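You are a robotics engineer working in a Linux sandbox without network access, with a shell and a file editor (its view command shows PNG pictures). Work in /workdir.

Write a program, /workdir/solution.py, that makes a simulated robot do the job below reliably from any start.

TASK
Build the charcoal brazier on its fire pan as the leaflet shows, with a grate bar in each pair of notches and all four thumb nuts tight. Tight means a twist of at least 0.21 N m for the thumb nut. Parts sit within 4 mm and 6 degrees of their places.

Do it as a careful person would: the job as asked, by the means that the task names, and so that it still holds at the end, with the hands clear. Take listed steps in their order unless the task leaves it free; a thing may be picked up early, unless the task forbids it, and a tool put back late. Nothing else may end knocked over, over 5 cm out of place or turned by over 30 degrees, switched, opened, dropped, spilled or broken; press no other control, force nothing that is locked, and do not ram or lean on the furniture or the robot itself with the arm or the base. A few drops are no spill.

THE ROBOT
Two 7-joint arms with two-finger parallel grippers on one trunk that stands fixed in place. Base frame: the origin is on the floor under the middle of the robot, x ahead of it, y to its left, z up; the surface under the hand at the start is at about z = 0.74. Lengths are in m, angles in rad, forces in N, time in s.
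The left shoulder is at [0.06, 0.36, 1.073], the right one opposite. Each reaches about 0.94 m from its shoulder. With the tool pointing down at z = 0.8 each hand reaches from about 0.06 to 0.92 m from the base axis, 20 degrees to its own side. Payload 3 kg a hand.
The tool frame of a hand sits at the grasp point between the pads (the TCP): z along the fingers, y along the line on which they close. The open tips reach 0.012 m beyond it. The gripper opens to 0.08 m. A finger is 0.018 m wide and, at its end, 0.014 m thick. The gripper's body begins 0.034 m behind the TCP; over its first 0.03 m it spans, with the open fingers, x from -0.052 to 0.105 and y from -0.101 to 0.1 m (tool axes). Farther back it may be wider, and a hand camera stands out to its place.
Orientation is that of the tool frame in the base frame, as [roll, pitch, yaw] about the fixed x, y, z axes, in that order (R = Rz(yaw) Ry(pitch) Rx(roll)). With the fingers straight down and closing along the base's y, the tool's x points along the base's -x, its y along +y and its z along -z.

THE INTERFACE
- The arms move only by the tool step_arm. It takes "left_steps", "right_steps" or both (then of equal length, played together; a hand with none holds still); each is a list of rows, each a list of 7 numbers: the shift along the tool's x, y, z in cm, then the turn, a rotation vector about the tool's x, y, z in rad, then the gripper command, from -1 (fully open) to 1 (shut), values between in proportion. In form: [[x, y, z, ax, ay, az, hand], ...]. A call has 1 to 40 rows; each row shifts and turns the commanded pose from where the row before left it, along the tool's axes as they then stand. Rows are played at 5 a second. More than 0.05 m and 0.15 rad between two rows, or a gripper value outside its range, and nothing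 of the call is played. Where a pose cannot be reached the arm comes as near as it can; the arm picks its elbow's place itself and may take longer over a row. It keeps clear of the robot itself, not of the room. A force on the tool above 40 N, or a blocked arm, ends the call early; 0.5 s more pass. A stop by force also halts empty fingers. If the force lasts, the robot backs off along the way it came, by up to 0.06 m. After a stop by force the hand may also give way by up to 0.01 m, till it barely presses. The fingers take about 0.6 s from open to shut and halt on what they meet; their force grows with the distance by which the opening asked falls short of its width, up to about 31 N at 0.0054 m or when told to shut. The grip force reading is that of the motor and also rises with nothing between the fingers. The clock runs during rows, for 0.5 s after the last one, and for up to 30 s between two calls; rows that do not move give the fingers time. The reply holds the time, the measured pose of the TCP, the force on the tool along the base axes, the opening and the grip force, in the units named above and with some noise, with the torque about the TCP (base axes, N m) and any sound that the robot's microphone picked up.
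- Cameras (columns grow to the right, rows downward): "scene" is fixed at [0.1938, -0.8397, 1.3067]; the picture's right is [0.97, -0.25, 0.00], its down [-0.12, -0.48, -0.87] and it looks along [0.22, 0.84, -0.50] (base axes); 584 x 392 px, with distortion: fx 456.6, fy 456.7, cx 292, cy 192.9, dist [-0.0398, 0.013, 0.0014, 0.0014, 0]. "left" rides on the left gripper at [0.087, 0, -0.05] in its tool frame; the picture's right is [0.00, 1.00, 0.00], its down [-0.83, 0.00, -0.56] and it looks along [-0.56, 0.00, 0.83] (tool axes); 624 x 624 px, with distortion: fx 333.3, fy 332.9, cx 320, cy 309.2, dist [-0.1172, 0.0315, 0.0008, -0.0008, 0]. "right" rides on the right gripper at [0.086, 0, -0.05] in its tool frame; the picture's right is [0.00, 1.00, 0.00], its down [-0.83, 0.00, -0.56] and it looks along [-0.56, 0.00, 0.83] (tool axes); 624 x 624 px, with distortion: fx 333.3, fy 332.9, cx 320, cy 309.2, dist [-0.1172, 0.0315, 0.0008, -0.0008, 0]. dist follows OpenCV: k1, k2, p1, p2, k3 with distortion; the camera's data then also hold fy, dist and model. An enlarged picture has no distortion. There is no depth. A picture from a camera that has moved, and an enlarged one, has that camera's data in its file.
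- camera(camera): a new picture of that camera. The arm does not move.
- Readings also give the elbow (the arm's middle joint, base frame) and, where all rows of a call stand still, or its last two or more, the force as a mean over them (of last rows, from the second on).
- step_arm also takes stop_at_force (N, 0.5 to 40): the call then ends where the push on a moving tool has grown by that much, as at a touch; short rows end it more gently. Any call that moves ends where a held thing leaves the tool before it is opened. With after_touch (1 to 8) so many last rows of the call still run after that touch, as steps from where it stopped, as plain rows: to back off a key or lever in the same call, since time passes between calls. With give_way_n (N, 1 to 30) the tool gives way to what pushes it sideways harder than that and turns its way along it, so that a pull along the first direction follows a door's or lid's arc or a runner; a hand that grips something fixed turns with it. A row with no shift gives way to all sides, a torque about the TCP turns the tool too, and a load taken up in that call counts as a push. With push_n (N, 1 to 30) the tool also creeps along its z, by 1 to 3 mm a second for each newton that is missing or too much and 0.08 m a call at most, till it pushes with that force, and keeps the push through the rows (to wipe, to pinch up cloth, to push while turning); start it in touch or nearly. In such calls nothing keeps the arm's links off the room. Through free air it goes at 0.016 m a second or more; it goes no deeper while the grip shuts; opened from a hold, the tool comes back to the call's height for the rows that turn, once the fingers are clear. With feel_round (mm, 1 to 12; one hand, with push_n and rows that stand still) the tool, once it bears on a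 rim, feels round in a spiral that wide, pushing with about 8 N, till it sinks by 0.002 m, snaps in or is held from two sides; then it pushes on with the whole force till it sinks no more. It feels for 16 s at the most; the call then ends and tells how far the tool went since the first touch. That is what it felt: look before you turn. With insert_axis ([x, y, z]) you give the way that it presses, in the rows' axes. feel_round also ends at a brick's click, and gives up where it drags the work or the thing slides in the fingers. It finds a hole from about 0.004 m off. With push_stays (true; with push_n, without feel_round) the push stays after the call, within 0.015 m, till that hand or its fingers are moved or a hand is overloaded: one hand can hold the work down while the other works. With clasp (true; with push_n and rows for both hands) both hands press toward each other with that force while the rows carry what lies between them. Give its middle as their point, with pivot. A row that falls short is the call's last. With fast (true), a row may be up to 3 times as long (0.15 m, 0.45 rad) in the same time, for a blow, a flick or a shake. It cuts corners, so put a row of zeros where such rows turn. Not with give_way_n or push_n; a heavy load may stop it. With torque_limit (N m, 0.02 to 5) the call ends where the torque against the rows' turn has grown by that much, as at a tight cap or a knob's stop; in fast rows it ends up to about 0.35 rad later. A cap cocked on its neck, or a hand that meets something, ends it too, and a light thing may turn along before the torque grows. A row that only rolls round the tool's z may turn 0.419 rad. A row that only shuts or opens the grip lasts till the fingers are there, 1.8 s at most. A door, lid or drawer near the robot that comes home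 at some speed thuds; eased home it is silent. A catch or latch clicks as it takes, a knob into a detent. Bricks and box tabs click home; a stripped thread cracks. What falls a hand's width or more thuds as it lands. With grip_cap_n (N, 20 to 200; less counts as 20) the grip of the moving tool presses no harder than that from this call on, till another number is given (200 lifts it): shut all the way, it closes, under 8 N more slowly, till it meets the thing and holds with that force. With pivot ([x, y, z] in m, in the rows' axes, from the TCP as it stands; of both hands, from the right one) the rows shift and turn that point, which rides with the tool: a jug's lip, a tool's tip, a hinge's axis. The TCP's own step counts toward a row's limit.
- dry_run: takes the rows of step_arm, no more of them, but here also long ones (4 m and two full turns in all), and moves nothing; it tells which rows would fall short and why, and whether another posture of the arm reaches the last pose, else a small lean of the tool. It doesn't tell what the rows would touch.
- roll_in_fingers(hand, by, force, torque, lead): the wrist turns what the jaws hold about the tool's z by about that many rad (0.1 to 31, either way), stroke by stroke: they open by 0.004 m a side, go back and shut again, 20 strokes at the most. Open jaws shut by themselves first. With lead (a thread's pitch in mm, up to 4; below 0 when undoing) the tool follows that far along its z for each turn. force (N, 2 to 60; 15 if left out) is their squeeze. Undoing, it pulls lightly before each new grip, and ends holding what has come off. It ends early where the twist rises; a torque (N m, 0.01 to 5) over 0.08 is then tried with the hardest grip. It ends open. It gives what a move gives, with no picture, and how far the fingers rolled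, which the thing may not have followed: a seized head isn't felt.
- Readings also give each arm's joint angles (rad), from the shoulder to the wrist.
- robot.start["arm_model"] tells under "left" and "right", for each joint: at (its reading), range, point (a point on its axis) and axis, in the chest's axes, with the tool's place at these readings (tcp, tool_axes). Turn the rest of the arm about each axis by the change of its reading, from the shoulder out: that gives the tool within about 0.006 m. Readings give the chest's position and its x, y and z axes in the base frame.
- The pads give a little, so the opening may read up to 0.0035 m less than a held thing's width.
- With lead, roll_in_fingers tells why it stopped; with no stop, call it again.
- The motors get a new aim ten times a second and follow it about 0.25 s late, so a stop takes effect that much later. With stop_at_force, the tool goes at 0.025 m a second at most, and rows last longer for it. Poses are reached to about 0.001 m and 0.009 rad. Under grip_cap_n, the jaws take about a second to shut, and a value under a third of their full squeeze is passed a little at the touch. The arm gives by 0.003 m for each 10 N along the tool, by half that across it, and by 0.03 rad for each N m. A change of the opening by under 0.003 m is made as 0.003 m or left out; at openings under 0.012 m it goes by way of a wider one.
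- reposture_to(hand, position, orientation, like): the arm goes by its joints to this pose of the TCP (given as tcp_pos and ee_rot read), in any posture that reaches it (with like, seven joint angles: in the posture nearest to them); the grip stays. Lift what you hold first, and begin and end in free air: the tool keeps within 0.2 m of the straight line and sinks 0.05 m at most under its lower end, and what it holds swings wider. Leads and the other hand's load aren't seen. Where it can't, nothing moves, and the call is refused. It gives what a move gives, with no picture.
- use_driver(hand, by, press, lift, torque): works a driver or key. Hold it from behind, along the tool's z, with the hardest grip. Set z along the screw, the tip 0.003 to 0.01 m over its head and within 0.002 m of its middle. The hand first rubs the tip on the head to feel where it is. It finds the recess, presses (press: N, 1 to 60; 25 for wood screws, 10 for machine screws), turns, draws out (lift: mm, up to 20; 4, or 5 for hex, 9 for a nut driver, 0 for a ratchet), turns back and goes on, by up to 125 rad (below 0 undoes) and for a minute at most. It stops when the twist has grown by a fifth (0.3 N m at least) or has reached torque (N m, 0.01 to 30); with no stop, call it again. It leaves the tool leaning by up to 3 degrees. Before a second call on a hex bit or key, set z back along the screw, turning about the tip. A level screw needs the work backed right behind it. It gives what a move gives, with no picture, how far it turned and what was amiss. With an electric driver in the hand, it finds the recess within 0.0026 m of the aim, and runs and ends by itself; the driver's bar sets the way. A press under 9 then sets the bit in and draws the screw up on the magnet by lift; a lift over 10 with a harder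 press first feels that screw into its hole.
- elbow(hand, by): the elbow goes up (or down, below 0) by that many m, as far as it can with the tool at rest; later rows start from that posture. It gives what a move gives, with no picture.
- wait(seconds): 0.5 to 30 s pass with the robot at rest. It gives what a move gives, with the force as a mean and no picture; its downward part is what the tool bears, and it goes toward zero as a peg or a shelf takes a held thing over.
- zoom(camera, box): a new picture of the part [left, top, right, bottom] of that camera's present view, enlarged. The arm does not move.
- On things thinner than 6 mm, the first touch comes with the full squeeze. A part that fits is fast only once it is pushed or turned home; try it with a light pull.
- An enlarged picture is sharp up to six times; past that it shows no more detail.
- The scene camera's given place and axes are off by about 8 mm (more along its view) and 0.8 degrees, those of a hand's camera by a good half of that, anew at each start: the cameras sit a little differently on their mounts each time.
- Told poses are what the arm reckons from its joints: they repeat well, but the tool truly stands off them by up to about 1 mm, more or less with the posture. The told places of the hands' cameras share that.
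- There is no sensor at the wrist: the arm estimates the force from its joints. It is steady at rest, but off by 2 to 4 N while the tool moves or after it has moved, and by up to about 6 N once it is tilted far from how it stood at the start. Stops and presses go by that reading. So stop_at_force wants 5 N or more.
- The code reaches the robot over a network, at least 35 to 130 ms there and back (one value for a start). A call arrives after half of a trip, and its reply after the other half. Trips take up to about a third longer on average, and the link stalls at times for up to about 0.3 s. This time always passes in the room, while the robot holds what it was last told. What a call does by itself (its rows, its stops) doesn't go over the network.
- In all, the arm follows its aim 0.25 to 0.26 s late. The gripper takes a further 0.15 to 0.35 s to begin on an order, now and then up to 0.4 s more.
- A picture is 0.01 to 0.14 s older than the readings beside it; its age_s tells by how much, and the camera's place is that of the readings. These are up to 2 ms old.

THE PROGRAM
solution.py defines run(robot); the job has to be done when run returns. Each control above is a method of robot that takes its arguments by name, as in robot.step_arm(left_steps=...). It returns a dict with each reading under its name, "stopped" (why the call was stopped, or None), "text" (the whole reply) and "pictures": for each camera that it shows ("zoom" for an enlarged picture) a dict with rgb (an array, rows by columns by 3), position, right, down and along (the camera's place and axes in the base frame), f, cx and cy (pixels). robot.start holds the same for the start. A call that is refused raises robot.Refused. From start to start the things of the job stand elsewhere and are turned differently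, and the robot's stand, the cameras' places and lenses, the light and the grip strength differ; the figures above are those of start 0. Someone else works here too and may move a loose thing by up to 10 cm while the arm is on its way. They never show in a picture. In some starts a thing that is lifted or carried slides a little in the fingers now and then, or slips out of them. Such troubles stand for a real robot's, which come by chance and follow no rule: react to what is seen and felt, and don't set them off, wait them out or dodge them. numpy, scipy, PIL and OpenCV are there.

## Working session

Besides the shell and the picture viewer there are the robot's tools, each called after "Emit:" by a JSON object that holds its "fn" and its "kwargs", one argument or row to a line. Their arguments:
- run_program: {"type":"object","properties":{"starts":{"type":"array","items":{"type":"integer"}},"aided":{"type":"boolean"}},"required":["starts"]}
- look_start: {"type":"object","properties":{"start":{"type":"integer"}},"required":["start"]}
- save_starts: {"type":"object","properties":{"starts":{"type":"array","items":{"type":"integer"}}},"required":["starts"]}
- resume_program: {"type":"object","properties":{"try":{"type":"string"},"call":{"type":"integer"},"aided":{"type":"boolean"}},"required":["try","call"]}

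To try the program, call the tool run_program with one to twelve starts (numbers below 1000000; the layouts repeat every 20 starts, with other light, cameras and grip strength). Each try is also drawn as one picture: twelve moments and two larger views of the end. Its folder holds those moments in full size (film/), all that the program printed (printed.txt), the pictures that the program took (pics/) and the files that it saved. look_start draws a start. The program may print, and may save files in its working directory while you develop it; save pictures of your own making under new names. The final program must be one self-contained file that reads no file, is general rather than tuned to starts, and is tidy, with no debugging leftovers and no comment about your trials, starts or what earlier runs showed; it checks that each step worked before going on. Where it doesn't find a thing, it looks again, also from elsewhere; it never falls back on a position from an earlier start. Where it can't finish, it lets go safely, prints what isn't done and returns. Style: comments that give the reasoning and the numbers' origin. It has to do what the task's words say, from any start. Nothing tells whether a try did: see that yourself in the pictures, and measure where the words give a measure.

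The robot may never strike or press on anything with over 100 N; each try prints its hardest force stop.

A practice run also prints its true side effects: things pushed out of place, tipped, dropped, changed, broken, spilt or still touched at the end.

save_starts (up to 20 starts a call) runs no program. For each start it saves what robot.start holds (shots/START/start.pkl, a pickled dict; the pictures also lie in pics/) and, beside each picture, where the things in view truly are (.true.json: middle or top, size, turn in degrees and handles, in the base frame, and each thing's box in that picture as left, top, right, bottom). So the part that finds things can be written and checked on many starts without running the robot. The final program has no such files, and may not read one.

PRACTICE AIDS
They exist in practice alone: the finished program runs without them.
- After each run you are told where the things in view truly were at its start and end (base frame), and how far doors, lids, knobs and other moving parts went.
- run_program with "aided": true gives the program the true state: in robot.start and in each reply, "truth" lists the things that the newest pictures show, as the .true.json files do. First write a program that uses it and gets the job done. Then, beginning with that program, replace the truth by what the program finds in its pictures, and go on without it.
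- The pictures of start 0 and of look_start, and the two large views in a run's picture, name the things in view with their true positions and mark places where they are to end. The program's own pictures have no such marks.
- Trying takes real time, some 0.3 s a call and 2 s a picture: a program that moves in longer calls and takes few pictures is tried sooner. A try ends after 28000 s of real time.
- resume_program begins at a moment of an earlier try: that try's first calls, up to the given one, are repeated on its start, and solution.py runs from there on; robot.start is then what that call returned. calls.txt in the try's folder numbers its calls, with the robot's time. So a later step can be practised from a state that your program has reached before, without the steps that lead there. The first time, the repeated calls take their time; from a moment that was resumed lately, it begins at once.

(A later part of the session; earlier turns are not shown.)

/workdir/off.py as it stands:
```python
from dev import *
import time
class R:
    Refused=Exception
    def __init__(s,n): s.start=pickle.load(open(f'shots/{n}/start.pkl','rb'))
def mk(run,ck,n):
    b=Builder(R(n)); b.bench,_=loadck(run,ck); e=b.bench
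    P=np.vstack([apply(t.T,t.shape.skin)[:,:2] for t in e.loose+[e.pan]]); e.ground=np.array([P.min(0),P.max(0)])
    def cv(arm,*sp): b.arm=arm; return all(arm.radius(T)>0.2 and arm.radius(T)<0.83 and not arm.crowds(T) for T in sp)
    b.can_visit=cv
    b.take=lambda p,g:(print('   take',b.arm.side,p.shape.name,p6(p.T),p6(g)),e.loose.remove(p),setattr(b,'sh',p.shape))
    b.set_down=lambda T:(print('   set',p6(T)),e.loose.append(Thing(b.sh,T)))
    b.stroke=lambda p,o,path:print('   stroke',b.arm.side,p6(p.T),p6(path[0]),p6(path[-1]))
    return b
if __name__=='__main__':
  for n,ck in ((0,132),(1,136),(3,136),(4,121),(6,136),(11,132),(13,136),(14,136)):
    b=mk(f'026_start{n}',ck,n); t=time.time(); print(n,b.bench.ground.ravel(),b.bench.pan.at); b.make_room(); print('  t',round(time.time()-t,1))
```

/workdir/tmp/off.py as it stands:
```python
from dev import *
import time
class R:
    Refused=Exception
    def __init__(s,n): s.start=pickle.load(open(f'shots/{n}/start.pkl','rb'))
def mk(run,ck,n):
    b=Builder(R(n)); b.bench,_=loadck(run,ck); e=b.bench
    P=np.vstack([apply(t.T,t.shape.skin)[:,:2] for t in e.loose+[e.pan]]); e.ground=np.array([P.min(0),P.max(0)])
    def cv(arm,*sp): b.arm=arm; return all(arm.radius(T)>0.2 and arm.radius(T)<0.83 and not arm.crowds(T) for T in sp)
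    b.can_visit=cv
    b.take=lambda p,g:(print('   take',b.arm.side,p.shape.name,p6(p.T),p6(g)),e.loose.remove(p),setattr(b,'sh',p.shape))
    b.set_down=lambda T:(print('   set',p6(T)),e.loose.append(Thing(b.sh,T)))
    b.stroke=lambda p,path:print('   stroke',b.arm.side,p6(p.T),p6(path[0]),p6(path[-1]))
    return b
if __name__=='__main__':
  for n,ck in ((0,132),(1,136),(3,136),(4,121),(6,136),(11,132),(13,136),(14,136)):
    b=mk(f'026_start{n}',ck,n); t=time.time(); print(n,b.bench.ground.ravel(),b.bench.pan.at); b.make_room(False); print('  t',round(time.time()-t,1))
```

```bash
cd /workdir && wc -l src/*.py && cat build.sh && cat tmp/ed.py && cat tmp/t10.py
```

```text
   290 src/a_base.py
   216 src/b_vision.py
   254 src/c_arm.py
    69 src/d_find.py
   131 src/e_bench.py
   825 src/f_build.py
    15 src/y_run.py
   144 src/z_dev.py
    42 src/z_exp.py
    17 src/z_foot.py
    40 src/z_inj.py
    41 src/z_reach.py
    10 src/z_run1.py
    10 src/z_run2.py
    47 src/z_test.py
  2151 total
#!/bin/bash
cd /workdir; cat src/[a-y]_*.py $1 > solution.py; python3 -c "import ast;ast.parse(open('solution.py').read())"; wc -l solution.py
import re
def sub(f,a,b,n=1):
    s=open('src/'+f).read(); assert s.count(a)>=1,(f,a); assert n==0 or s.count(a)==n,(f,a,s.count(a)); open('src/'+f,'w').write(s.replace(a,b))
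import sys,os,re,time; sys.path.insert(0,'/workdir')
from off import *
def slotfit(views,shape,T0,screens):
    drop=pose(z=-36*MM)
    pivot=pose(*(T0@drop)[:3,3],yaw_of(T0))
    res=[fit(views,shape,pivot@pose(lean=lean)@inv(drop),[0.05,0.012,0,0,0,0.06],screens,pivot) for lean in (0,0.1,-0.1)]
    T,m=max(res,key=lambda r:r[1])
    T2,m2=fit(views,shape,T,[MM,2*MM,0,0.05,0,0.01],screens,T@pose(z=shape.half[2]))
    return [round(r[1],2) for r in res],T,T2,m2
cases=[]
for run in ['042_start224','042_start202','042_start209','040_start215','042_start215','042_start208','042_start217','040_start213']:
    L=open(f'runs/{run}/dbg.txt').read().split('\n'); k=0
    for l in L:
        m=re.search(r'fit#(\d+) relocate (notched|vented)',l)
        if m and os.path.exists(f'runs/{run}/fit{int(m[1]):03d}.pkl'):
            v=loadfit(run,int(m[1]))
            if len(v[0])==2 and k<4: cases.append((run,int(m[1]),l.split()[6],v)); k+=1
for run,n,old,(views,shape,T,scr,R) in cases:
    t=time.time(); ms,T1,T2,m=slotfit(views,shape,T,scr)
    print(run[4:],n,shape.name[:6],old,ms,round(m,2),p6(inv(T)@T2),p6(T2)[:4],round(time.time()-t))
```

```bash
cd /workdir && cat src/a_base.py
```

```text
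"""Build the charcoal brazier on its fire pan, in the order of the leaflet.

The hand cameras are first calibrated on the pan's four studs. Each part is then found by
matching its edges, gripped where the hand has room, measured in the fingers, lowered into
its place under a force limit, and looked at again before the next one is fetched.

Lengths are in m, angles in rad. A pose is a 4 x 4 matrix. A part's frame lies in its middle,
x along it and z up. The hand's frame is the tool's, turned over so that z points to the wrist.
"""
import copy
import itertools

import cv2
import numpy as np
from scipy.optimize import least_squares
from scipy.spatial.transform import Rotation

MM = 0.001
TABLE_Z = 0.74


class Trouble(Exception):
    """A step did not work out; the text says how."""


# ---------------------------------------------------------------- geometry

def pose(x=0.0, y=0.0, z=0.0, yaw=0.0, tilt=0.0, lean=0.0):
    """Turned by yaw about z, then by tilt about the new y, then by lean about the new x."""
    T = np.eye(4)
    T[:3, :3] = Rotation.from_euler("ZYX", [yaw, tilt, lean]).as_matrix()
    T[:3, 3] = x, y, z
    return T


def angles(T):
    return Rotation.from_matrix(T[:3, :3]).as_euler("ZYX")


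def yaw_of(T):
    return np.arctan2(T[1, 0], T[0, 0])


def wrap(angle, period=2 * np.pi):
    return (angle + period / 2) % period - period / 2


def inv(T):
    return np.linalg.inv(T)


def apply(T, points):
    return np.asarray(points) @ T[:3, :3].T + T[:3, 3]


def shift(T, offset):
    """The pose moved along the base axes."""
    return pose(*offset) @ T


def nudge(step):
    """The pose (or stack of poses) for [shift, rotation vector]."""
    step = np.asarray(step, float)
    T = np.zeros(step.shape[:-1] + (4, 4))
    T[..., :3, :3] = Rotation.from_rotvec(step[..., 3:]).as_matrix()
    T[..., :3, 3], T[..., 3, 3] = step[..., :3], 1
    return T


def apart(A, B):
    """Distance and angle between two poses."""
    return np.linalg.norm(A[:3, 3] - B[:3, 3]), Rotation.from_matrix(A[:3, :3].T @ B[:3, :3]).magnitude()


def box(x, y, z):
    """Lower and upper corner, from ranges in mm; one number stands for plus and minus it."""
    return np.array([(-r, r) if np.isscalar(r) else sorted(r) for r in (x, y, z)], float).T * MM


def box_distance(points, bounds):
    """Signed distance of points from a box."""
    out = np.maximum(bounds[0] - points, points - bounds[1])
    return np.linalg.norm(np.maximum(out, 0), axis=-1) + np.minimum(out.max(axis=-1), 0)


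def box_hides(points, eye, bounds):
    """Which points the box hides from the eye. It is shrunk so as to spare its own surface."""
    ray = eye - points
    ray = np.where(np.abs(ray) < 1e-9, 1e-9, ray)
    a, b = (bounds[0] + 0.2 * MM - points) / ray, (bounds[1] - 0.2 * MM - points) / ray
    return np.maximum(np.minimum(a, b).max(axis=-1), 0) < np.minimum(np.maximum(a, b).min(axis=-1), 1)


def box_skin(bounds, gap=6 * MM):
    """Points all over the surface of a box."""
    axes = [np.linspace(lo, hi, int((hi - lo) / gap) + 2) for lo, hi in bounds.T]
    grid = np.stack(np.meshgrid(*axes), -1).reshape(-1, 3)
    return grid[box_distance(grid, bounds) > -1e-9]


# ---------------------------------------------------------------- the parts' shapes

def line(corners, gap, closed=True):
    """Samples [point, tangent] along a polyline given in mm."""
    corners = np.array(corners, float)
    rows = []
    for a, b in zip(corners, np.roll(corners, -1, 0) if closed else corners[1:]):
        length = np.linalg.norm(b - a)
        count = max(1, round(length / gap))
        rows += [np.r_[(a + (b - a) * (i + 0.5) / count) * MM, (b - a) / length] for i in range(count)]
    return np.array(rows)


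def ring(radius, z, count, x=0.0):
    """Samples [point, tangent] round a level circle given in mm."""
    t = np.linspace(0, 2 * np.pi, count, endpoint=False)
    return np.c_[(x + radius * np.cos(t)) * MM, radius * np.sin(t) * MM, np.full(count, z * MM),
                 -np.sin(t), np.cos(t), np.zeros(count)]


def oblong(x0, x1, y, z, gap):
    return line([(x0, -y, z), (x1, -y, z), (x1, y, z), (x0, y, z)], gap)


def box_edges(x0, x1, y, z, gap):
    uprights = [line([(u, v, -z), (u, v, z)], gap, False) for u in (x0, x1) for v in (-y, y)]
    return np.vstack([oblong(x0, x1, y, z, gap), oblong(x0, x1, y, -z, gap)] + uprights)


class Shape:
    """What is known of a kind of thing: its sharp edges, its bulk as boxes, and the turn about
    z after which it looks the same. A round thing has a drum (radius and height of its foot,
    then of its top, in mm), whose outline depends on where it is seen from. The tint (log of red
    and of blue over green) is given where edges alone could be taken for a shadow's. seen is the
    score that a close look has to reach. A long part has the edges of its end at -x listed apart.
    For a part that lies another way up, kind is its upright shape."""

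    def __init__(self, name, edges, boxes, period, drum=None, tint=None, seen=0.45, end=None):
        self.name, self.edges, self.boxes = name, np.vstack(edges), boxes
        self.period, self.drum, self.tint, self.seen = period, drum, tint, seen
        self.kind, self.end = self, end and np.vstack(end)
        self.half = np.abs(boxes).max(axis=(0, 1))
        self.skin = np.vstack([box_skin(b) for b in boxes])
        if drum:
            self.skin = self.skin[np.hypot(*self.skin[:, :2].T) < 1.15 * drum[0] * MM]

    def with_edges(self, edges):
        other = copy.copy(self)
        other.edges = edges
        return other

    def seen_from(self, eye):
        """The edge samples that the thing does not itself hide from an eye in its own frame."""
        if self.drum:
            radius, bottom, top_radius, top = self.drum
            side = np.array([-eye[1], eye[0]]) / np.hypot(*eye[:2])
            foot = ring(radius, bottom, 32)
            flanks = [line([(*u * radius, bottom), (*u * top_radius, top)], 2.5, False) for u in (side, -side)]
            return np.vstack([self.edges, foot[foot[:, :2] @ eye[:2] > (radius * MM) ** 2]] + flanks)
        hidden = np.any([box_hides(self.edges[:, :3], eye, b) for b in self.boxes], axis=0)
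        return self.edges[~hidden]


def moved(edges, T):
    return np.c_[apply(T, edges[:, :3]), edges[:, 3:] @ T[:3, :3].T]


def post_shape():
    """26 mm square, 90 mm tall, bore 9 mm. Each face has a groove 6 mm deep and 3.7 mm wide,
    which flares to 7 mm at both ends."""
    face = [line([(13, -13, 45), (13, -3.5, 45), (7, -3.5, 45), (7, 3.5, 45), (13, 3.5, 45), (13, 13, 45)], 2, False),
            line([(13, -13, 45), (13, -13, -45), (13, -1.85, -45), (13, -1.85, 41)], 6, False),
            line([(13, 13, -45), (13, 1.85, -45), (13, 1.85, 41)], 6, False)]
    faces = [moved(np.vstack(face), pose(yaw=i * np.pi / 2)) for i in range(4)]
    return Shape("post", faces + [ring(4.5, 45, 16)], [box(13, 13, 45)], np.pi / 2)


def plate_shape(name, half, notches=(), vents=()):
    """2.5 mm sheet, 86 mm tall, corners cut by 3 mm. Notches are 11 mm wide and 10.5 mm deep and
    flare by 2 mm; vents are 8 mm wide."""
    top = [(-half, 40), (3 - half, 43)]
    for x in notches:
        top += [(x - 7.5, 43), (x - 5.5, 40), (x - 5.5, 32.5), (x + 5.5, 32.5), (x + 5.5, 40), (x + 7.5, 43)]
    top += [(half - 3, 43), (half, 40)]
    outline = top + [(half, -40), (half - 3, -43), (3 - half, -43), (-half, -40)]
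    edges = [line([(x, y, z) for x, z in outline], 4) for y in (-1.25, 1.25)]
    edges += [line([(x, -1.25, z), (x, 1.25, z)], 0.8, False) for x, z in top]
    edges += [line([(x + u, y, -17), (x + u, y, 17)], 11, False) for x in vents for u in (-4, 4) for y in (-1.25, 1.25)]
    ends = [3 - half] + [x + u for x in notches for u in (-7.5, 7.5)] + [half - 3]
    teeth = [box(span, 1.25, (32, 43)) for span in zip(ends[::2], ends[1::2])]
    end = [line([(8 - half, y, 43), (3 - half, y, 43), (-half, y, 40)], 0.7, False) for y in (-1.25, 1.25)]
    end += [line([(-half, -1.25, 40), (-half, 1.25, 40)], 0.2, False)]
    # Crosswise samples beyond the end count against any place where the long edges go on.
    end += [line([(-half - x, y - 0.1, 40), (-half - x, y + 0.1, 40)], 1, False) for x in range(2, 7) for y in (-1.25, 1.25)]
    return Shape(name, edges, [box(half, 1.25, (-43, 32.5))] + teeth, np.pi, seen=0.27, end=end)


# All sizes were measured in pictures of the parts, rectified with a calibrated camera.
NOTCHES = (-60, -20, 20, 60)
POST = post_shape()
WIND = plate_shape("vented wind plate", 107, vents=range(-72, 73, 24))
SIDE = plate_shape("notched side plate", 87, notches=NOTCHES)
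BAR = Shape("grate bar", [box_edges(-118, 118, 5, 5, 6), box_edges(-124, -118, 8, 8, 3), box_edges(118, 124, 8, 8, 3)],
            [box(118, 5, 5), box((-124, -118), 8, 8), box((118, 124), 8, 8)], np.pi, tint=(0, 0),
            end=[oblong(-124, -118, 8, 8, 1)])
RAIL = Shape("top rail", [box_edges(-108, 108, 13, 4, 5), ring(4.7, 4, 16, -95), ring(4.7, 4, 16, 95)],
             [box(108, 13, 4)], np.pi, tint=(-0.5, -0.27), end=[ring(4.7, 4, 40, -95)])
# A nut's knurled head is a cone, which hides the collar that it stands on.
NUT = Shape("thumb nut", [ring(12.9, 7, 40), ring(4.3, 7, 24)], [box(14, 14, 7)], 0, drum=(13.8, -2.3, 12.9, 7))
UPTURNED = Shape("upturned nut", [ring(13, 3.2, 40), ring(8, 7, 28), ring(5.2, 7, 16)], NUT.boxes, 0, drum=(12.9, -7, 13, 3.2))
# A stud's frame lies in its tip: a flat of 6 mm, chamfered to 8 mm, then the bright thread.
STUD = Shape("stud", [ring(3, 0, 40), ring(4, -1, 16)], [box(4, 4, (-114, 0))], 0, drum=(4, -14, 4, -1))
# The pan's frame lies on the table under its middle, y along its longer side.
PAN = Shape("fire pan", [oblong(-114, 114, 134, 31, 6)], [box(114, 134, (0, 24))]
            + [box((s * 110, s * 114), 134, (0, 31)) for s in (-1, 1)]
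            + [box(114, (s * 130, s * 134), (0, 31)) for s in (-1, 1)], np.pi)
STUD_XY = np.array([(-95, -115), (-95, 115), (95, -115), (95, 115)]) * MM
STUD_TOP = 138 * MM
PAN_FLOOR = 24 * MM
# The rack's frame lies on the table too; its four slots are 4 mm wide, 45 mm apart and end 8 mm above it.
SLOTS = [(shape, pose(0, y * MM, 51 * MM)) for shape, y in ((SIDE, -67.5), (SIDE, -22.5), (WIND, 22.5), (WIND, 67.5))]
RACK = Shape("rack", [oblong(-70, 70, 85.5, 22, 6)] + [moved(oblong(-70, 70, 2, 22, 6), pose(0, T[1, 3])) for _, T in SLOTS],
             [box(70, 85.5, (0, 22))], np.pi)
# The leaflet is an A3 card that stands on its long edge, 55 degrees steep.
LEAFLET = Shape("leaflet", [oblong(-148.5, 148.5, 210, 0, 12)], [box(148.5, 210, (-2, 0))], 2 * np.pi)
LEAFLET_STANCE = pose(tilt=np.radians(-55)) @ pose(0.1485)


def group(name, members, period):
    """One shape made of several, each given with its pose."""
    boxes = [np.sort(apply(T, bounds), axis=0) for shape, T in members for bounds in shape.boxes]
    return Shape(name, [moved(shape.edges, T) for shape, T in members], boxes, period)


TOPPLED = pose(tilt=np.pi / 2)
FALLEN = group("fallen post", [(POST, TOPPLED)], np.pi)
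FALLEN.kind, UPTURNED.kind = POST, NUT


class Thing:
    """A shape at a pose in the base frame."""

    def __init__(self, shape, T):
        self.shape, self.T = shape, T

    @property
    def at(self):
        return self.T[:3, 3]

    def hides(self, points, eye):
        back = inv(self.T)
        points, eye = apply(back, points), apply(back, eye)
        return np.any([box_hides(points, eye, b) for b in self.shape.boxes], axis=0)

    def distance(self, points):
        points = apply(inv(self.T), points)
        return np.min([box_distance(points, b) for b in self.shape.boxes], axis=0)

    def touches(self, other, margin):
        return self.distance(apply(other.T, other.shape.skin)).min() < margin


# The places of the parts in the pan's frame, in the leaflet's order. A bar lies 10.5 mm deep in its
# notches, a rail on the 90 mm posts, a nut on the 8 mm rail.
PLACES = [Thing(shape, pose(x, y, PAN_FLOOR + z * MM, yaw)) for shape, spots, z, yaw in (
    (POST, STUD_XY[[3, 1, 2, 0]], 45, 0),
    (WIND, [(95 * MM, 0), (-95 * MM, 0)], 43, np.pi / 2),
    (SIDE, [(0, 115 * MM), (0, -115 * MM)], 43, 0),
    (BAR, [(x * MM, 0) for x in NOTCHES[::-1]], 80.5, np.pi / 2),
    (RAIL, [(0, -115 * MM), (0, 115 * MM)], 94, 0),
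    (NUT, STUD_XY[[1, 3, 2, 0]], 105, 0)) for x, y in spots]


def turns(shape):
    """The turns about z after which a part looks the same; for a round one, a choice of them."""
    return [pose(yaw=yaw) for yaw in np.arange(0, 2 * np.pi - 1e-6, shape.period or np.pi / 8)]


def studs_of(pan):
    return [Thing(STUD, pan.T @ pose(x, y, STUD_TOP)) for x, y in STUD_XY]


def hand_boxes(opening):
    """The hand in its own frame, after the robot's description: the fingers (which thicken
    toward their roots), the body, a box on its back, the camera and the wrist."""
    inner = opening / MM / 2
    fingers = [box(width, (s * inner, s * (inner + thick)), z) for s in (-1, 1)
               for width, thick, z in ((9, 14, (-12, 8)), (10, 21, (8, 20)), (11, 27, (20, 34)))]
    return fingers + [box(31, 102, (34, 135)), box((31, 52), 20, (34, 75)), box((-106, -31), 16, (39, 105)),
                      box(52, 52, (85, 260))]
```

```bash
cd /workdir && cat src/b_vision.py
```

```text
# ---------------------------------------------------------------- seeing

def edge_field(rgb, blur):
    """The direction of the edges in a picture as (cos, sin) of the doubled angle. Taken from
    the logarithm of the colours and saturating at a step of some 10 %, it is nearly the same
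    in sun and shade, and it averages to zero over grain."""
    image = np.log(cv2.GaussianBlur(rgb.astype(np.float32), (0, 0), blur) + 20)
    gx, gy = cv2.Sobel(image, -1, 1, 0) / 8, cv2.Sobel(image, -1, 0, 1) / 8
    xx, yy, xy = (gx * gx).sum(2), (gy * gy).sum(2), (gx * gy).sum(2)
    return np.dstack([xx - yy, 2 * xy]) / (xx + yy + (0.04 / max(blur, 1)) ** 2)[..., None]


def doubled(tangents):
    """What edge_field shows on an edge that runs along these directions of the picture."""
    u, v = tangents[..., 0], tangents[..., 1]
    return np.stack([v * v - u * u, -2 * u * v], -1) / (u * u + v * v + 1e-12)[..., None]


def sample(image, uv):
    uv = np.clip(uv, -9, 9999).astype(np.float32)
    return cv2.remap(image, uv[..., 0], uv[..., 1], cv2.INTER_LINEAR, borderMode=cv2.BORDER_REPLICATE)


class View:
    """A picture of a hand's camera, with where the camera truly was."""

    def __init__(self, picture, arm):
        self.rgb, self.arm = picture["rgb"], arm
        self.f = np.array([picture["f"], picture.get("fy", picture["f"])])
        self.centre = np.array([picture["cx"], picture["cy"]])
        self.dist = picture.get("dist")
        self.told = np.eye(4)
        axes = np.array([picture[key] for key in ("right", "down", "along")]).T
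        self.told[:3, :3], self.told[:3, 3] = Rotation.from_matrix(axes).as_matrix(), picture["position"]
        self.told_hand, self.joint_axes, self.opening = arm.told, arm.joint_axes(), arm.opening
        self.fields = {}
        self.correct(arm.errors)

    def correct(self, errors):
        """Apply a calibration: six errors of the camera's mount, then those of the arm."""
        arm_error = nudge(errors[6:] @ self.joint_axes)
        self.T, self.hand = arm_error @ self.told @ nudge(errors[:6]), arm_error @ self.told_hand
        self.eye = self.T[:3, 3]

    def project(self, points):
        local = (points - self.eye) @ self.T[:3, :3]
        depth = np.maximum(local[..., 2], 1e-3)
        x, y = np.clip(local[..., 0] / depth, -2, 2), np.clip(local[..., 1] / depth, -2, 2)
        if self.dist is not None:
            k1, k2, p1, p2, k3 = self.dist
            r2 = x * x + y * y
            k = 1 + r2 * (k1 + r2 * (k2 + r2 * k3))
            x, y = (x * k + 2 * p1 * x * y + p2 * (r2 + 2 * x * x),
                    y * k + p1 * (r2 + 2 * y * y) + 2 * p2 * x * y)
        return np.stack([x, y], -1) * self.f + self.centre

    def scale(self, points):
        """Pixels to the metre at these points."""
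        return self.f[0] / np.maximum((points - self.eye) @ self.T[:3, 2], 1e-3)

    def shows(self, points, screens=()):
        """Which points lie in the picture, hidden neither by the hand nor by the screens."""
        uv = self.project(points)
        seen = np.all((uv > 4) & (uv < np.array(self.rgb.shape[1::-1]) - 5), axis=-1)
        back = inv(self.hand)
        local, eye = apply(back, points), apply(back, self.eye)
        for bounds in hand_boxes(self.opening)[:7]:
            seen &= ~box_hides(local, eye, bounds + [[-MM], [MM]])
        for thing in screens:
            seen &= ~thing.hides(points, self.eye)
        return seen

    def field(self, blur):
        blur = 2 ** (round(2 * np.log2(max(blur, 0.7))) / 2)
        if blur not in self.fields:
            self.fields[blur] = edge_field(self.rgb, blur)
        return self.fields[blur]

    def edges_of(self, shape, T, screens=()):
        """The edge samples of a thing that this picture should show, in the thing's frame."""
        edges = shape.seen_from(apply(inv(T), self.eye))
        return edges[self.shows(apply(T, edges[:, :3]), screens)]

    def trace(self, edges, poses):
        """Where edge samples fall in the picture, and their directions there, for a stack of poses."""
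        R, p = np.swapaxes(poses[..., :3, :3], -1, -2), poses[..., None, :3, 3]
        points = edges[:, :3] @ R + p
        uv = self.project(points)
        return uv, self.project(points + edges[:, 3:] @ R * 1e-4) - uv

    def agreement(self, edges, poses, blur):
        """For each pose and sample: 1 where the picture has an edge that way, about 0 by chance."""
        uv, along = self.trace(edges, poses)
        field = self.field(blur * np.median(self.scale(apply(poses[0], edges[:, :3]))))
        return (sample(field, uv) * doubled(along)).sum(-1)

    def nearest_edges(self, edges, T, reach):
        """For each sample the strongest edge within reach across it: its pixel, normal and weight."""
        uv, along = self.trace(edges, T)
        normal = along[:, ::-1] * [1, -1] / (np.linalg.norm(along, axis=1)[:, None] + 1e-12)
        span = np.maximum(reach * self.scale(apply(T, edges[:, :3])), 1.5)
        steps = np.linspace(-1.2, 1.2, 25)
        image = np.log(cv2.GaussianBlur(self.rgb.astype(np.float32), (0, 0), max(0.7, np.median(span) / 8)) + 20)
        profile = sample(image, uv[:, None] + normal[:, None] * (span[:, None] * steps)[..., None])
        slope = np.linalg.norm(profile[:, 2:] - profile[:, :-2], axis=2)
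        best = (np.sqrt(slope) * np.exp(-0.5 * steps[1:-1] ** 2)).argmax(1).clip(2, 20)
        around = best[:, None] + np.arange(-2, 3)
        peak = np.take_along_axis(slope, around, 1) ** 2 + 1e-12
        offset = (peak * steps[1:-1][around]).sum(1) / peak.sum(1) * span
        return uv + normal * offset[:, None], normal, np.minimum(np.sqrt(peak.sum(1)) / 0.08, 1)


def fit(views, shape, T, freedom, screens=(), about=None, step=MM):
    """Fit a thing's edges to pictures. freedom gives how far it may be off in each of x, y, z
    and the turns about them, in the frame about (its own, if none is given). A grid search
    with that step finds the place, least squares on the edges refines it. Returns the pose
    and how well its edges agree with the pictures, from about 0 to 1."""
    about = T if about is None else about
    inside, freedom = inv(about) @ T, np.array(freedom, float)
    free = np.flatnonzero(freedom)
    lever = np.linalg.norm(apply(inside, shape.edges[:, :3]), axis=1).mean()
    unit = np.r_[np.ones(3), np.full(3, 1 / lever)]

    def posed(x):
        full = np.zeros(np.shape(x)[:-1] + (6,))
        full[..., free] = x * unit[free]
        return about @ nudge(full) @ inside

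    def visible(at):
        pairs = [(view, view.edges_of(shape, at, screens)) for view in views]
        return [(view, edges) for view, edges in pairs if len(edges) >= 3]

    x, span = np.zeros(len(free)), freedom[free] / unit[free]
    while True:
        # Where the grid would be too large, a coarser one is searched first.
        coarse = max(step, (np.prod(2 * span + step) / 6000) ** (1 / len(free)))
        counts = np.ceil(span / coarse)
        grid = x + np.array(list(itertools.product(*[np.arange(-n, n + 1) for n in counts]))) * coarse
        pairs = visible(posed(x))
        if not pairs:
            return T, 0.0
        poses = posed(grid)
        thin = 1 + sum(len(edges) for _, edges in pairs) // 250
        x = grid[sum(view.agreement(edges[::thin], poses, coarse / 2).sum(1) for view, edges in pairs).argmax()]
        if coarse <= step:
            break
        span = np.minimum(span, 2 * coarse)

    for reach in (1.5 * step, step, 0.6 * step):
        at = posed(x)
        found = [(view, edges, *view.nearest_edges(edges, at, reach), view.scale(apply(at, edges[:, :3])))
                 for view, edges in visible(at)]

        def misfit(trial, start=x, found=found):
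            trial_pose = posed(trial)
            rows = [((view.project(apply(trial_pose, edges[:, :3])) - pixel) * normal).sum(1) * weight / scale
                    for view, edges, pixel, normal, weight, scale in found]
            return np.concatenate(rows + [0.2 * (trial - start)]) / reach

        x = least_squares(misfit, x, bounds=(x - 2 * reach, x + 2 * reach), loss="cauchy", f_scale=0.25,
                          x_scale=MM, max_nfev=12).x
    return posed(x), score(views, shape, posed(x), screens, step / 3)


def score(views, shape, T, screens=(), blur=MM / 3):
    """How well the pictures agree with a thing at that pose, from about 0 to 1."""
    pairs = [(view, view.edges_of(shape, T, screens)) for view in views]
    marks = [view.agreement(edges, T[None], blur)[0] for view, edges in pairs if len(edges) >= 3]
    return float(np.concatenate(marks).mean()) if marks else 0.0


class Plan:
    """Pictures rectified onto a level plane and merged. Edges that truly lie at that height
    fall together, all others fade."""

    def __init__(self, views, z, low, high, pixel):
        self.low, self.pixel = np.array(low, float), pixel
        xs, ys = np.arange(low[0], high[0], pixel), np.arange(low[1], high[1], pixel)
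        points = np.dstack(np.meshgrid(xs, ys) + (np.full((len(ys), len(xs)), z),))
        self.field, total = np.zeros(points.shape[:2] + (2,), np.float32), np.full(points.shape[:2], 1e-3, np.float32)
        for view in views:
            sparse = points[::4, ::4]
            rays = sparse - view.eye
            # Steep, near views show the most.
            weight = view.shows(sparse) * (rays[..., 2] / np.linalg.norm(rays, axis=2)) ** 4
            weight = cv2.resize(cv2.erode(weight.astype(np.float32), np.ones((3, 3))), points.shape[1::-1])
            blur = max(0.01, 0.4 * pixel * view.f[0] / (view.eye[2] - z) - 0.4)
            flat = sample(cv2.GaussianBlur(view.rgb, (0, 0), blur), view.project(points))
            self.field += edge_field(flat, 0.7) * weight[..., None]
            total += weight
        self.field /= total[..., None]

    def matches(self, edges, yaws, count, spacing):
        """The best places for a level outline, as (x, y, yaw), no two within spacing."""
        best, best_yaw = np.full(self.field.shape[:2], -1.0), np.zeros(self.field.shape[:2])
        for yaw in yaws:
            R = pose(yaw=yaw)[:2, :2]
            spots = edges[:, :2] @ R.T / self.pixel
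            middle = np.ceil(np.abs(spots).max(0)).astype(int) + 1
            corner, rest = np.floor(spots).astype(int) + middle, spots % 1
            kernel = np.zeros((*(2 * middle[::-1] + 1), 2), np.float32)
            for du, dv in itertools.product((0, 1), repeat=2):
                share = np.abs(1 - du - rest[:, 0]) * np.abs(1 - dv - rest[:, 1]) / len(edges)
                np.add.at(kernel, (corner[:, 1] + dv, corner[:, 0] + du), doubled(edges[:, 3:5] @ R.T) * share[:, None])
            match = sum(cv2.filter2D(self.field[..., i], -1, kernel[..., i], borderType=cv2.BORDER_CONSTANT) for i in (0, 1))
            best_yaw[match > best] = yaw
            best = np.maximum(best, match)
        places = []
        for _ in range(count):
            v, u = np.unravel_index(best.argmax(), best.shape)
            places.append((*(self.low + np.array([u, v]) * self.pixel), best_yaw[v, u]))
            spread = pose(yaw=best_yaw[v, u])[:2, :2] @ (np.array([[1, 1, -1, -1], [1, -1, -1, 1]]) * np.array(spacing)[:, None])
            cv2.fillConvexPoly(best, np.round(spread.T / self.pixel + [u, v]).astype(np.int32), -1.0)
        return places
```

```bash
cd /workdir && cat src/c_arm.py
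```

```text
# ---------------------------------------------------------------- moving

OVER = np.diag([-1.0, 1.0, -1.0])  # from the tool's axes to the hand's and back
OPEN = 0.08
LOW = TABLE_Z + 0.15  # nothing but the leaflet stands taller than this
CRUISE = 1.1  # at this height the hand and what it holds pass over everything, the leaflet included
CAMERA = pose(-0.087, 0, 0.05)  # the camera's place on the hand
WRIST = pose(z=0.21)  # and that of the wrist's middle


class Arm:
    """One arm. Its poses are the hand's true ones, as far as the calibration tells them."""

    def __init__(self, robot, side):
        self.robot, self.side = robot, side
        self.sign = 1 if side == "left" else -1
        self.model = robot.start["arm_model"][side]
        self.chest = np.array(robot.start["chest position"])
        self.shoulder = self.chest + self.model["point"][0]
        self.home = pose(0.5, self.sign * 0.25, CRUISE)
        self.errors = np.zeros(14)
        self.held = None  # the thing in the fingers, with its pose in the hand's frame
        self.gripped = 0.0  # the opening when it was taken
        self.read(robot.start)
        self.asked = min(self.opening, OPEN)

    def read(self, reply):
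        self.told = np.eye(4)
        self.told[:3, :3] = Rotation.from_euler("xyz", reply[self.side + "_ee_rot"]).as_matrix() @ OVER
        self.told[:3, 3] = reply[self.side + "_tcp_pos"]
        self.joints = np.array(reply[self.side + "_joint angles"])
        self.opening = reply[self.side + "_width"]
        self.force = np.array(reply[self.side + "_contact_force"])
        self.torque = np.array(reply[self.side + "_ft_torque"])
        return reply

    def joint_axes(self):
        """For each joint, the [shift, turn] in the base frame that one radian of it gives the hand;
        last, that of the whole arm standing higher."""
        T, twists = pose(*self.chest), []
        for axis, point, turn in zip(self.model["axis"], self.model["point"], self.joints - self.model["at"]):
            direction = T[:3, :3] @ axis
            twists.append(np.r_[np.cross(apply(T, point), direction), direction])
            T = T @ pose(*point) @ nudge(np.r_[0, 0, 0, np.array(axis) * turn]) @ inv(pose(*point))
        return np.array(twists + [[0, 0, 1, 0, 0, 0]])

    @property
    def T(self):
        return nudge(self.errors[6:] @ self.joint_axes()) @ self.told

    def levelled(self, T):
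        """The pose to ask for so that the fingers truly stand at T's height. The joints tell that to 1 mm;
        the calibration is worse at it, since it cannot tell a low hand from a low camera."""
        return shift(T, [0, 0, self.T[2, 3] - self.told[2, 3]])

    def wrist_roll(self, T):
        """The last joint's angle from the middle of its range, roughly, for a hand that points down."""
        bearing = np.arctan2(*(T[:3, 3] - self.shoulder)[1::-1])
        return wrap(self.sign * (yaw_of(T) - bearing) - np.mean(self.model["range"][6]))

    def radius(self, T):
        """How far out from the shoulder the wrist stands."""
        return np.linalg.norm((T @ WRIST)[:2, 3] - self.shoulder[:2])

    def fold(self, T):
        """How far the wrist stands inside the circle on which the elbow comes to the end of its range.
        The farther in, the more the arm has to twist sideways to get there."""
        return max(0.295 - self.radius(T), 0)

    def crowds(self, T):
        """Whether the wrist could brush the other arm's shoulder, which the dry run does not always tell.
        Their housings stand out by some 0.11 m each."""
        return np.linalg.norm((T @ WRIST)[:2, 3] - self.shoulder[:2] * [1, -1]) < 0.24

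    def wrist_room(self, T, points):
        """The room of the wrist's housing, which stands out 0.15 m toward the elbow and 0.13 m to a side.
        It clears the brazier by itself while the hand points straight down."""
        toward = apply(inv(T), self.shoulder)
        return room([box((-50, 150), 130, (150, 270))], T @ pose(yaw=np.arctan2(toward[1], toward[0])), points)

    def strain(self, T):
        """0 for the most comfortable pose, 1 at the ends of the wrist's roll and of the arm's reach."""
        return np.linalg.norm([self.wrist_roll(T) / 2.7, (self.radius(T) - 0.535) / 0.28, 2 * self.crowds(T)], 4)

    def between(self, A, B, stride, swing=0.14):
        """Poses from A to B, A left out. The yaw goes the way round that the wrist allows. Downward the
        usual stride is cut to 10 mm: a blow from above then ends at some 80 N, although a stop comes 0.25 s late."""
        turn = angles(B) - angles(A)
        ends = np.array([self.wrist_roll(A), self.wrist_roll(B)])
        # Near the ends of its range only the joint itself tells at which of them the wrist now stands.
        now = self.joints[6] - np.mean(self.model["range"][6])
        unturned = np.abs(wrap(np.array([yaw_of(A), yaw_of(B)]) - yaw_of(self.told))) < 0.05
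        rolled = self.sign * np.diff(np.where(unturned, now + wrap(ends - now), ends))[0]
        turn[0] = rolled + wrap(turn[0] - rolled)
        way = B[:3, 3] - A[:3, 3]
        count = int(max(np.linalg.norm(way) / stride, -way[2] / max(0.01, stride / 4), np.abs(turn).sum() / swing)) + 1
        return [pose(*(A[:3, 3] + way * k), *(angles(A) + turn * k)) for k in np.arange(1, count + 1) / count]

    def rows(self, targets, stride, swing=0.14, start=None):
        poses = [self.T if start is None else start]
        for target in targets:
            poses += self.between(poses[-1], target, stride, swing)
        steps = [inv(A) @ B for A, B in zip(poses, poses[1:])]
        return [[*(OVER @ S[:3, 3] * 100), *(OVER @ Rotation.from_matrix(S[:3, :3]).as_rotvec()), self.command()]
                for S in steps]

    def command(self):
        return 1 - 2 * self.asked / OPEN

    def play(self, rows, exact=True, **options):
        """Play rows; returns why they were stopped, or None. Unless exact, they may fall short."""
        for first in range(0, len(rows), 40):
            chunk = [[float(value) for value in row] for row in rows[first:first + 40]]
            reply = self.read(self.robot.step_arm(**{self.side + "_steps": chunk}, **options))
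            if self.held and self.opening < self.gripped / 2:
                name, self.held = self.held.shape.name, None
                raise Trouble(f"the {name} slipped out of the fingers")
            if reply["stopped"]:
                return reply["stopped"].split(";")[0]
            if exact and "out of reach" in reply["text"]:
                raise Trouble(f"the {self.side} arm could not reach where it was sent")
        return None

    def still(self, count):
        return [[0, 0, 0, 0, 0, 0, self.command()]] * count

    def move(self, *targets, stride=0.04, start=None, **options):
        # The row at rest lets the arm catch up, so that a picture taken next fits the readings.
        stopped = self.play(self.rows(targets, stride, start=start) + self.still(1), **options)
        if stopped:
            raise Trouble(f"the {self.side} arm was stopped: {stopped}")

    def rise(self, by, stride=0.04):
        """Go straight up or, close to the arm's foot, as nearly so as it can."""
        if by > 0:
            self.move(shift(self.T, [0, 0, by]), stride=stride, exact=False)

    def approach(self, target, heights):
        """Come down over a target in stages. The joints' friction leaves the hand some 0.5 mm off
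        after each, now this way and now that, so only the mean of these errors is corrected.
        Returns the pose from which the next rows are to be reckoned."""
        start = self.T
        for count, height in enumerate(heights, 2):
            stage = shift(target, [0, 0, height])
            stopped = self.play(self.rows([stage], 5 * MM, start=start) + self.still(1), stop_at_force=10)
            # Within the last 3 mm, that is a fingertip on the table and does no harm.
            if stopped and self.T[2, 3] > stage[2, 3] + 3 * MM:
                raise Trouble(f"the {self.side} hand met something on its way down")
            error = inv(stage) @ self.T
            start = stage @ nudge(np.r_[error[:3, 3], Rotation.from_matrix(error[:3, :3]).as_rotvec()] / (count - 1))
        return start

    def reaches(self, *targets):
        if any(self.crowds(T) for A, B in zip(targets, targets[1:] + targets[-1:]) for T in self.between(A, B, 0.03)):
            return False
        rows = [[float(value) for value in row] for row in self.rows(targets, 0.3, 0.8)]
        try:
            return "every row is in reach" in self.robot.dry_run(**{self.side + "_steps": rows})["text"]
        except self.robot.Refused:  # the way is too long to be tried
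            return False

    def swing(self, T, joints):
        """Rise above everything and go on by the joints to a pose, in the posture nearest to the given one."""
        self.rise(CRUISE - 0.01 - self.T[2, 3])
        turned = Rotation.from_matrix(T[:3, :3] @ OVER).as_euler("xyz").tolist()
        reply = self.read(self.robot.reposture_to(hand=self.side, position=T[:3, 3].tolist(), orientation=turned, like=joints))
        if reply["stopped"]:
            raise Trouble(f"the {self.side} arm was stopped as it swung round")

    def unwind(self):
        """Go home, with the elbow on top and the rolling joints near the middle of their ranges."""
        self.swing(self.home, [0.25, 0, 0, 2.1, 0, 1.0, 0.25])

    def park(self):
        """Turn the arm outward from the upper arm on, so that shoulder and elbow are out of the other arm's way."""
        self.swing(pose(0.37, self.sign * 0.78, CRUISE, self.sign * 0.95), [0, -0.16, -0.89, 2.11, -0.14, 1.14, 0.12])

    def grip(self, opening):
        self.asked = opening
        return self.play(self.still(3))

    def roll(self, by, torque):
        """Turn a nut down its thread, stroke by stroke, till it takes that torque; ends open."""
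        reply = self.read(self.robot.roll_in_fingers(hand=self.side, by=float(by), force=30, torque=torque, lead=PITCH / MM))
        self.asked = self.opening
        return reply

    def look(self):
        return View(self.robot.camera(camera=self.side)["pictures"][self.side], self)

    def zoom(self, view, points, margin):
        """An enlarged picture of some points and a margin round them, from a view just taken."""
        points = np.reshape(points, (-1, 3))
        size = view.rgb.shape[0]
        uv = view.project(points).clip(0, size)
        # Past six times there is no more detail.
        half = np.clip(np.ptp(uv, axis=0).max() / 2 + margin * view.scale(points).max(), size / 12, size / 2)
        middle = ((uv.min(0) + uv.max(0)) / 2).clip(half, size - half)
        frame = [int(value) for value in (*(middle - half), *(middle + half))]
        return View(self.robot.zoom(camera=self.side, box=frame)["pictures"]["zoom"], self)


def viewpoint(target, distance, yaw=0.0, tilt=0.0, lean=0.0, up=0.2):
    """The hand's pose that has the target at a distance before the camera, a little above the
    picture's middle, where the fingers do not hide it. The camera looks 0.6 rad off the tool's z."""
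    turned = pose(0, 0, 0, yaw, tilt, lean)
    sight = turned[:3, :3] @ [np.sin(0.6 - up), 0, -np.cos(0.6 - up)]
    return shift(turned, np.asarray(target) - distance * sight) @ inv(CAMERA)


def calibrate(arm, pan, sightings):
    """Solve for the errors of the arm's camera and joints, and for the pan's place, such that
    the stud tips fall on the pixels where they were seen. Returns each sighting's misfit."""
    spread = np.r_[np.full(3, 6 * MM), np.full(3, 0.01), np.full(7, 0.002), MM, 0.05, 0.05, 0.2]
    start = pan.T

    def misfit(x):
        x = x * spread
        pan.T = pose(*(start[:2, 3] + x[14:16]), TABLE_Z, yaw_of(start) + x[16])
        tips = [stud.at for stud in studs_of(pan)]
        rows = []
        for view, index, pixel in sightings:
            view.correct(x[:14])
            rows.append((view.project(tips[index]) - pixel) / view.scale(tips[index]))
        return np.array(rows)

    def cost(x):
        # A sighting is good to about 0.15 mm; one that is far off is a false match and counts little.
        rows = misfit(x) / (0.15 * MM)
        size = np.linalg.norm(rows, axis=1, keepdims=True) + 1e-9
        return np.r_[(rows / size * np.sqrt(2 * soft ** 2 * (np.hypot(1, size / soft) - 1))).ravel(), x]

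    x = np.r_[arm.errors, 0, 0, 0] / spread
    for soft in (10, 1):
        x = least_squares(cost, x, max_nfev=25).x
    arm.errors = (x * spread)[:14]
    return np.linalg.norm(misfit(x), axis=1)


def place_pan(pan, sightings):
    """The pan's pose from sightings of its studs, and how many of them agree with it. The height
    is given some play, since the told place of the camera is off by up to 1 mm."""
    def posed(x, rise=0.0):
        return pose(*(pan.at[:2] + x[:2]), TABLE_Z + rise, yaw_of(pan.T) + x[2] / 0.15)

    def misfit(x):
        tips = [stud.at for stud in studs_of(Thing(PAN, posed(x, x[3])))]
        rows = [(view.project(tips[i]) - pixel) / view.scale(tips[i]) for view, i, pixel in sightings]
        return np.r_[np.ravel(rows), 0.2 * x[3]]

    result = least_squares(misfit, np.zeros(4), loss="soft_l1", f_scale=0.2 * MM, x_scale=MM)
    return posed(result.x), np.sum(np.linalg.norm(result.fun[:-1].reshape(-1, 2), axis=1) < 0.7 * MM)
```

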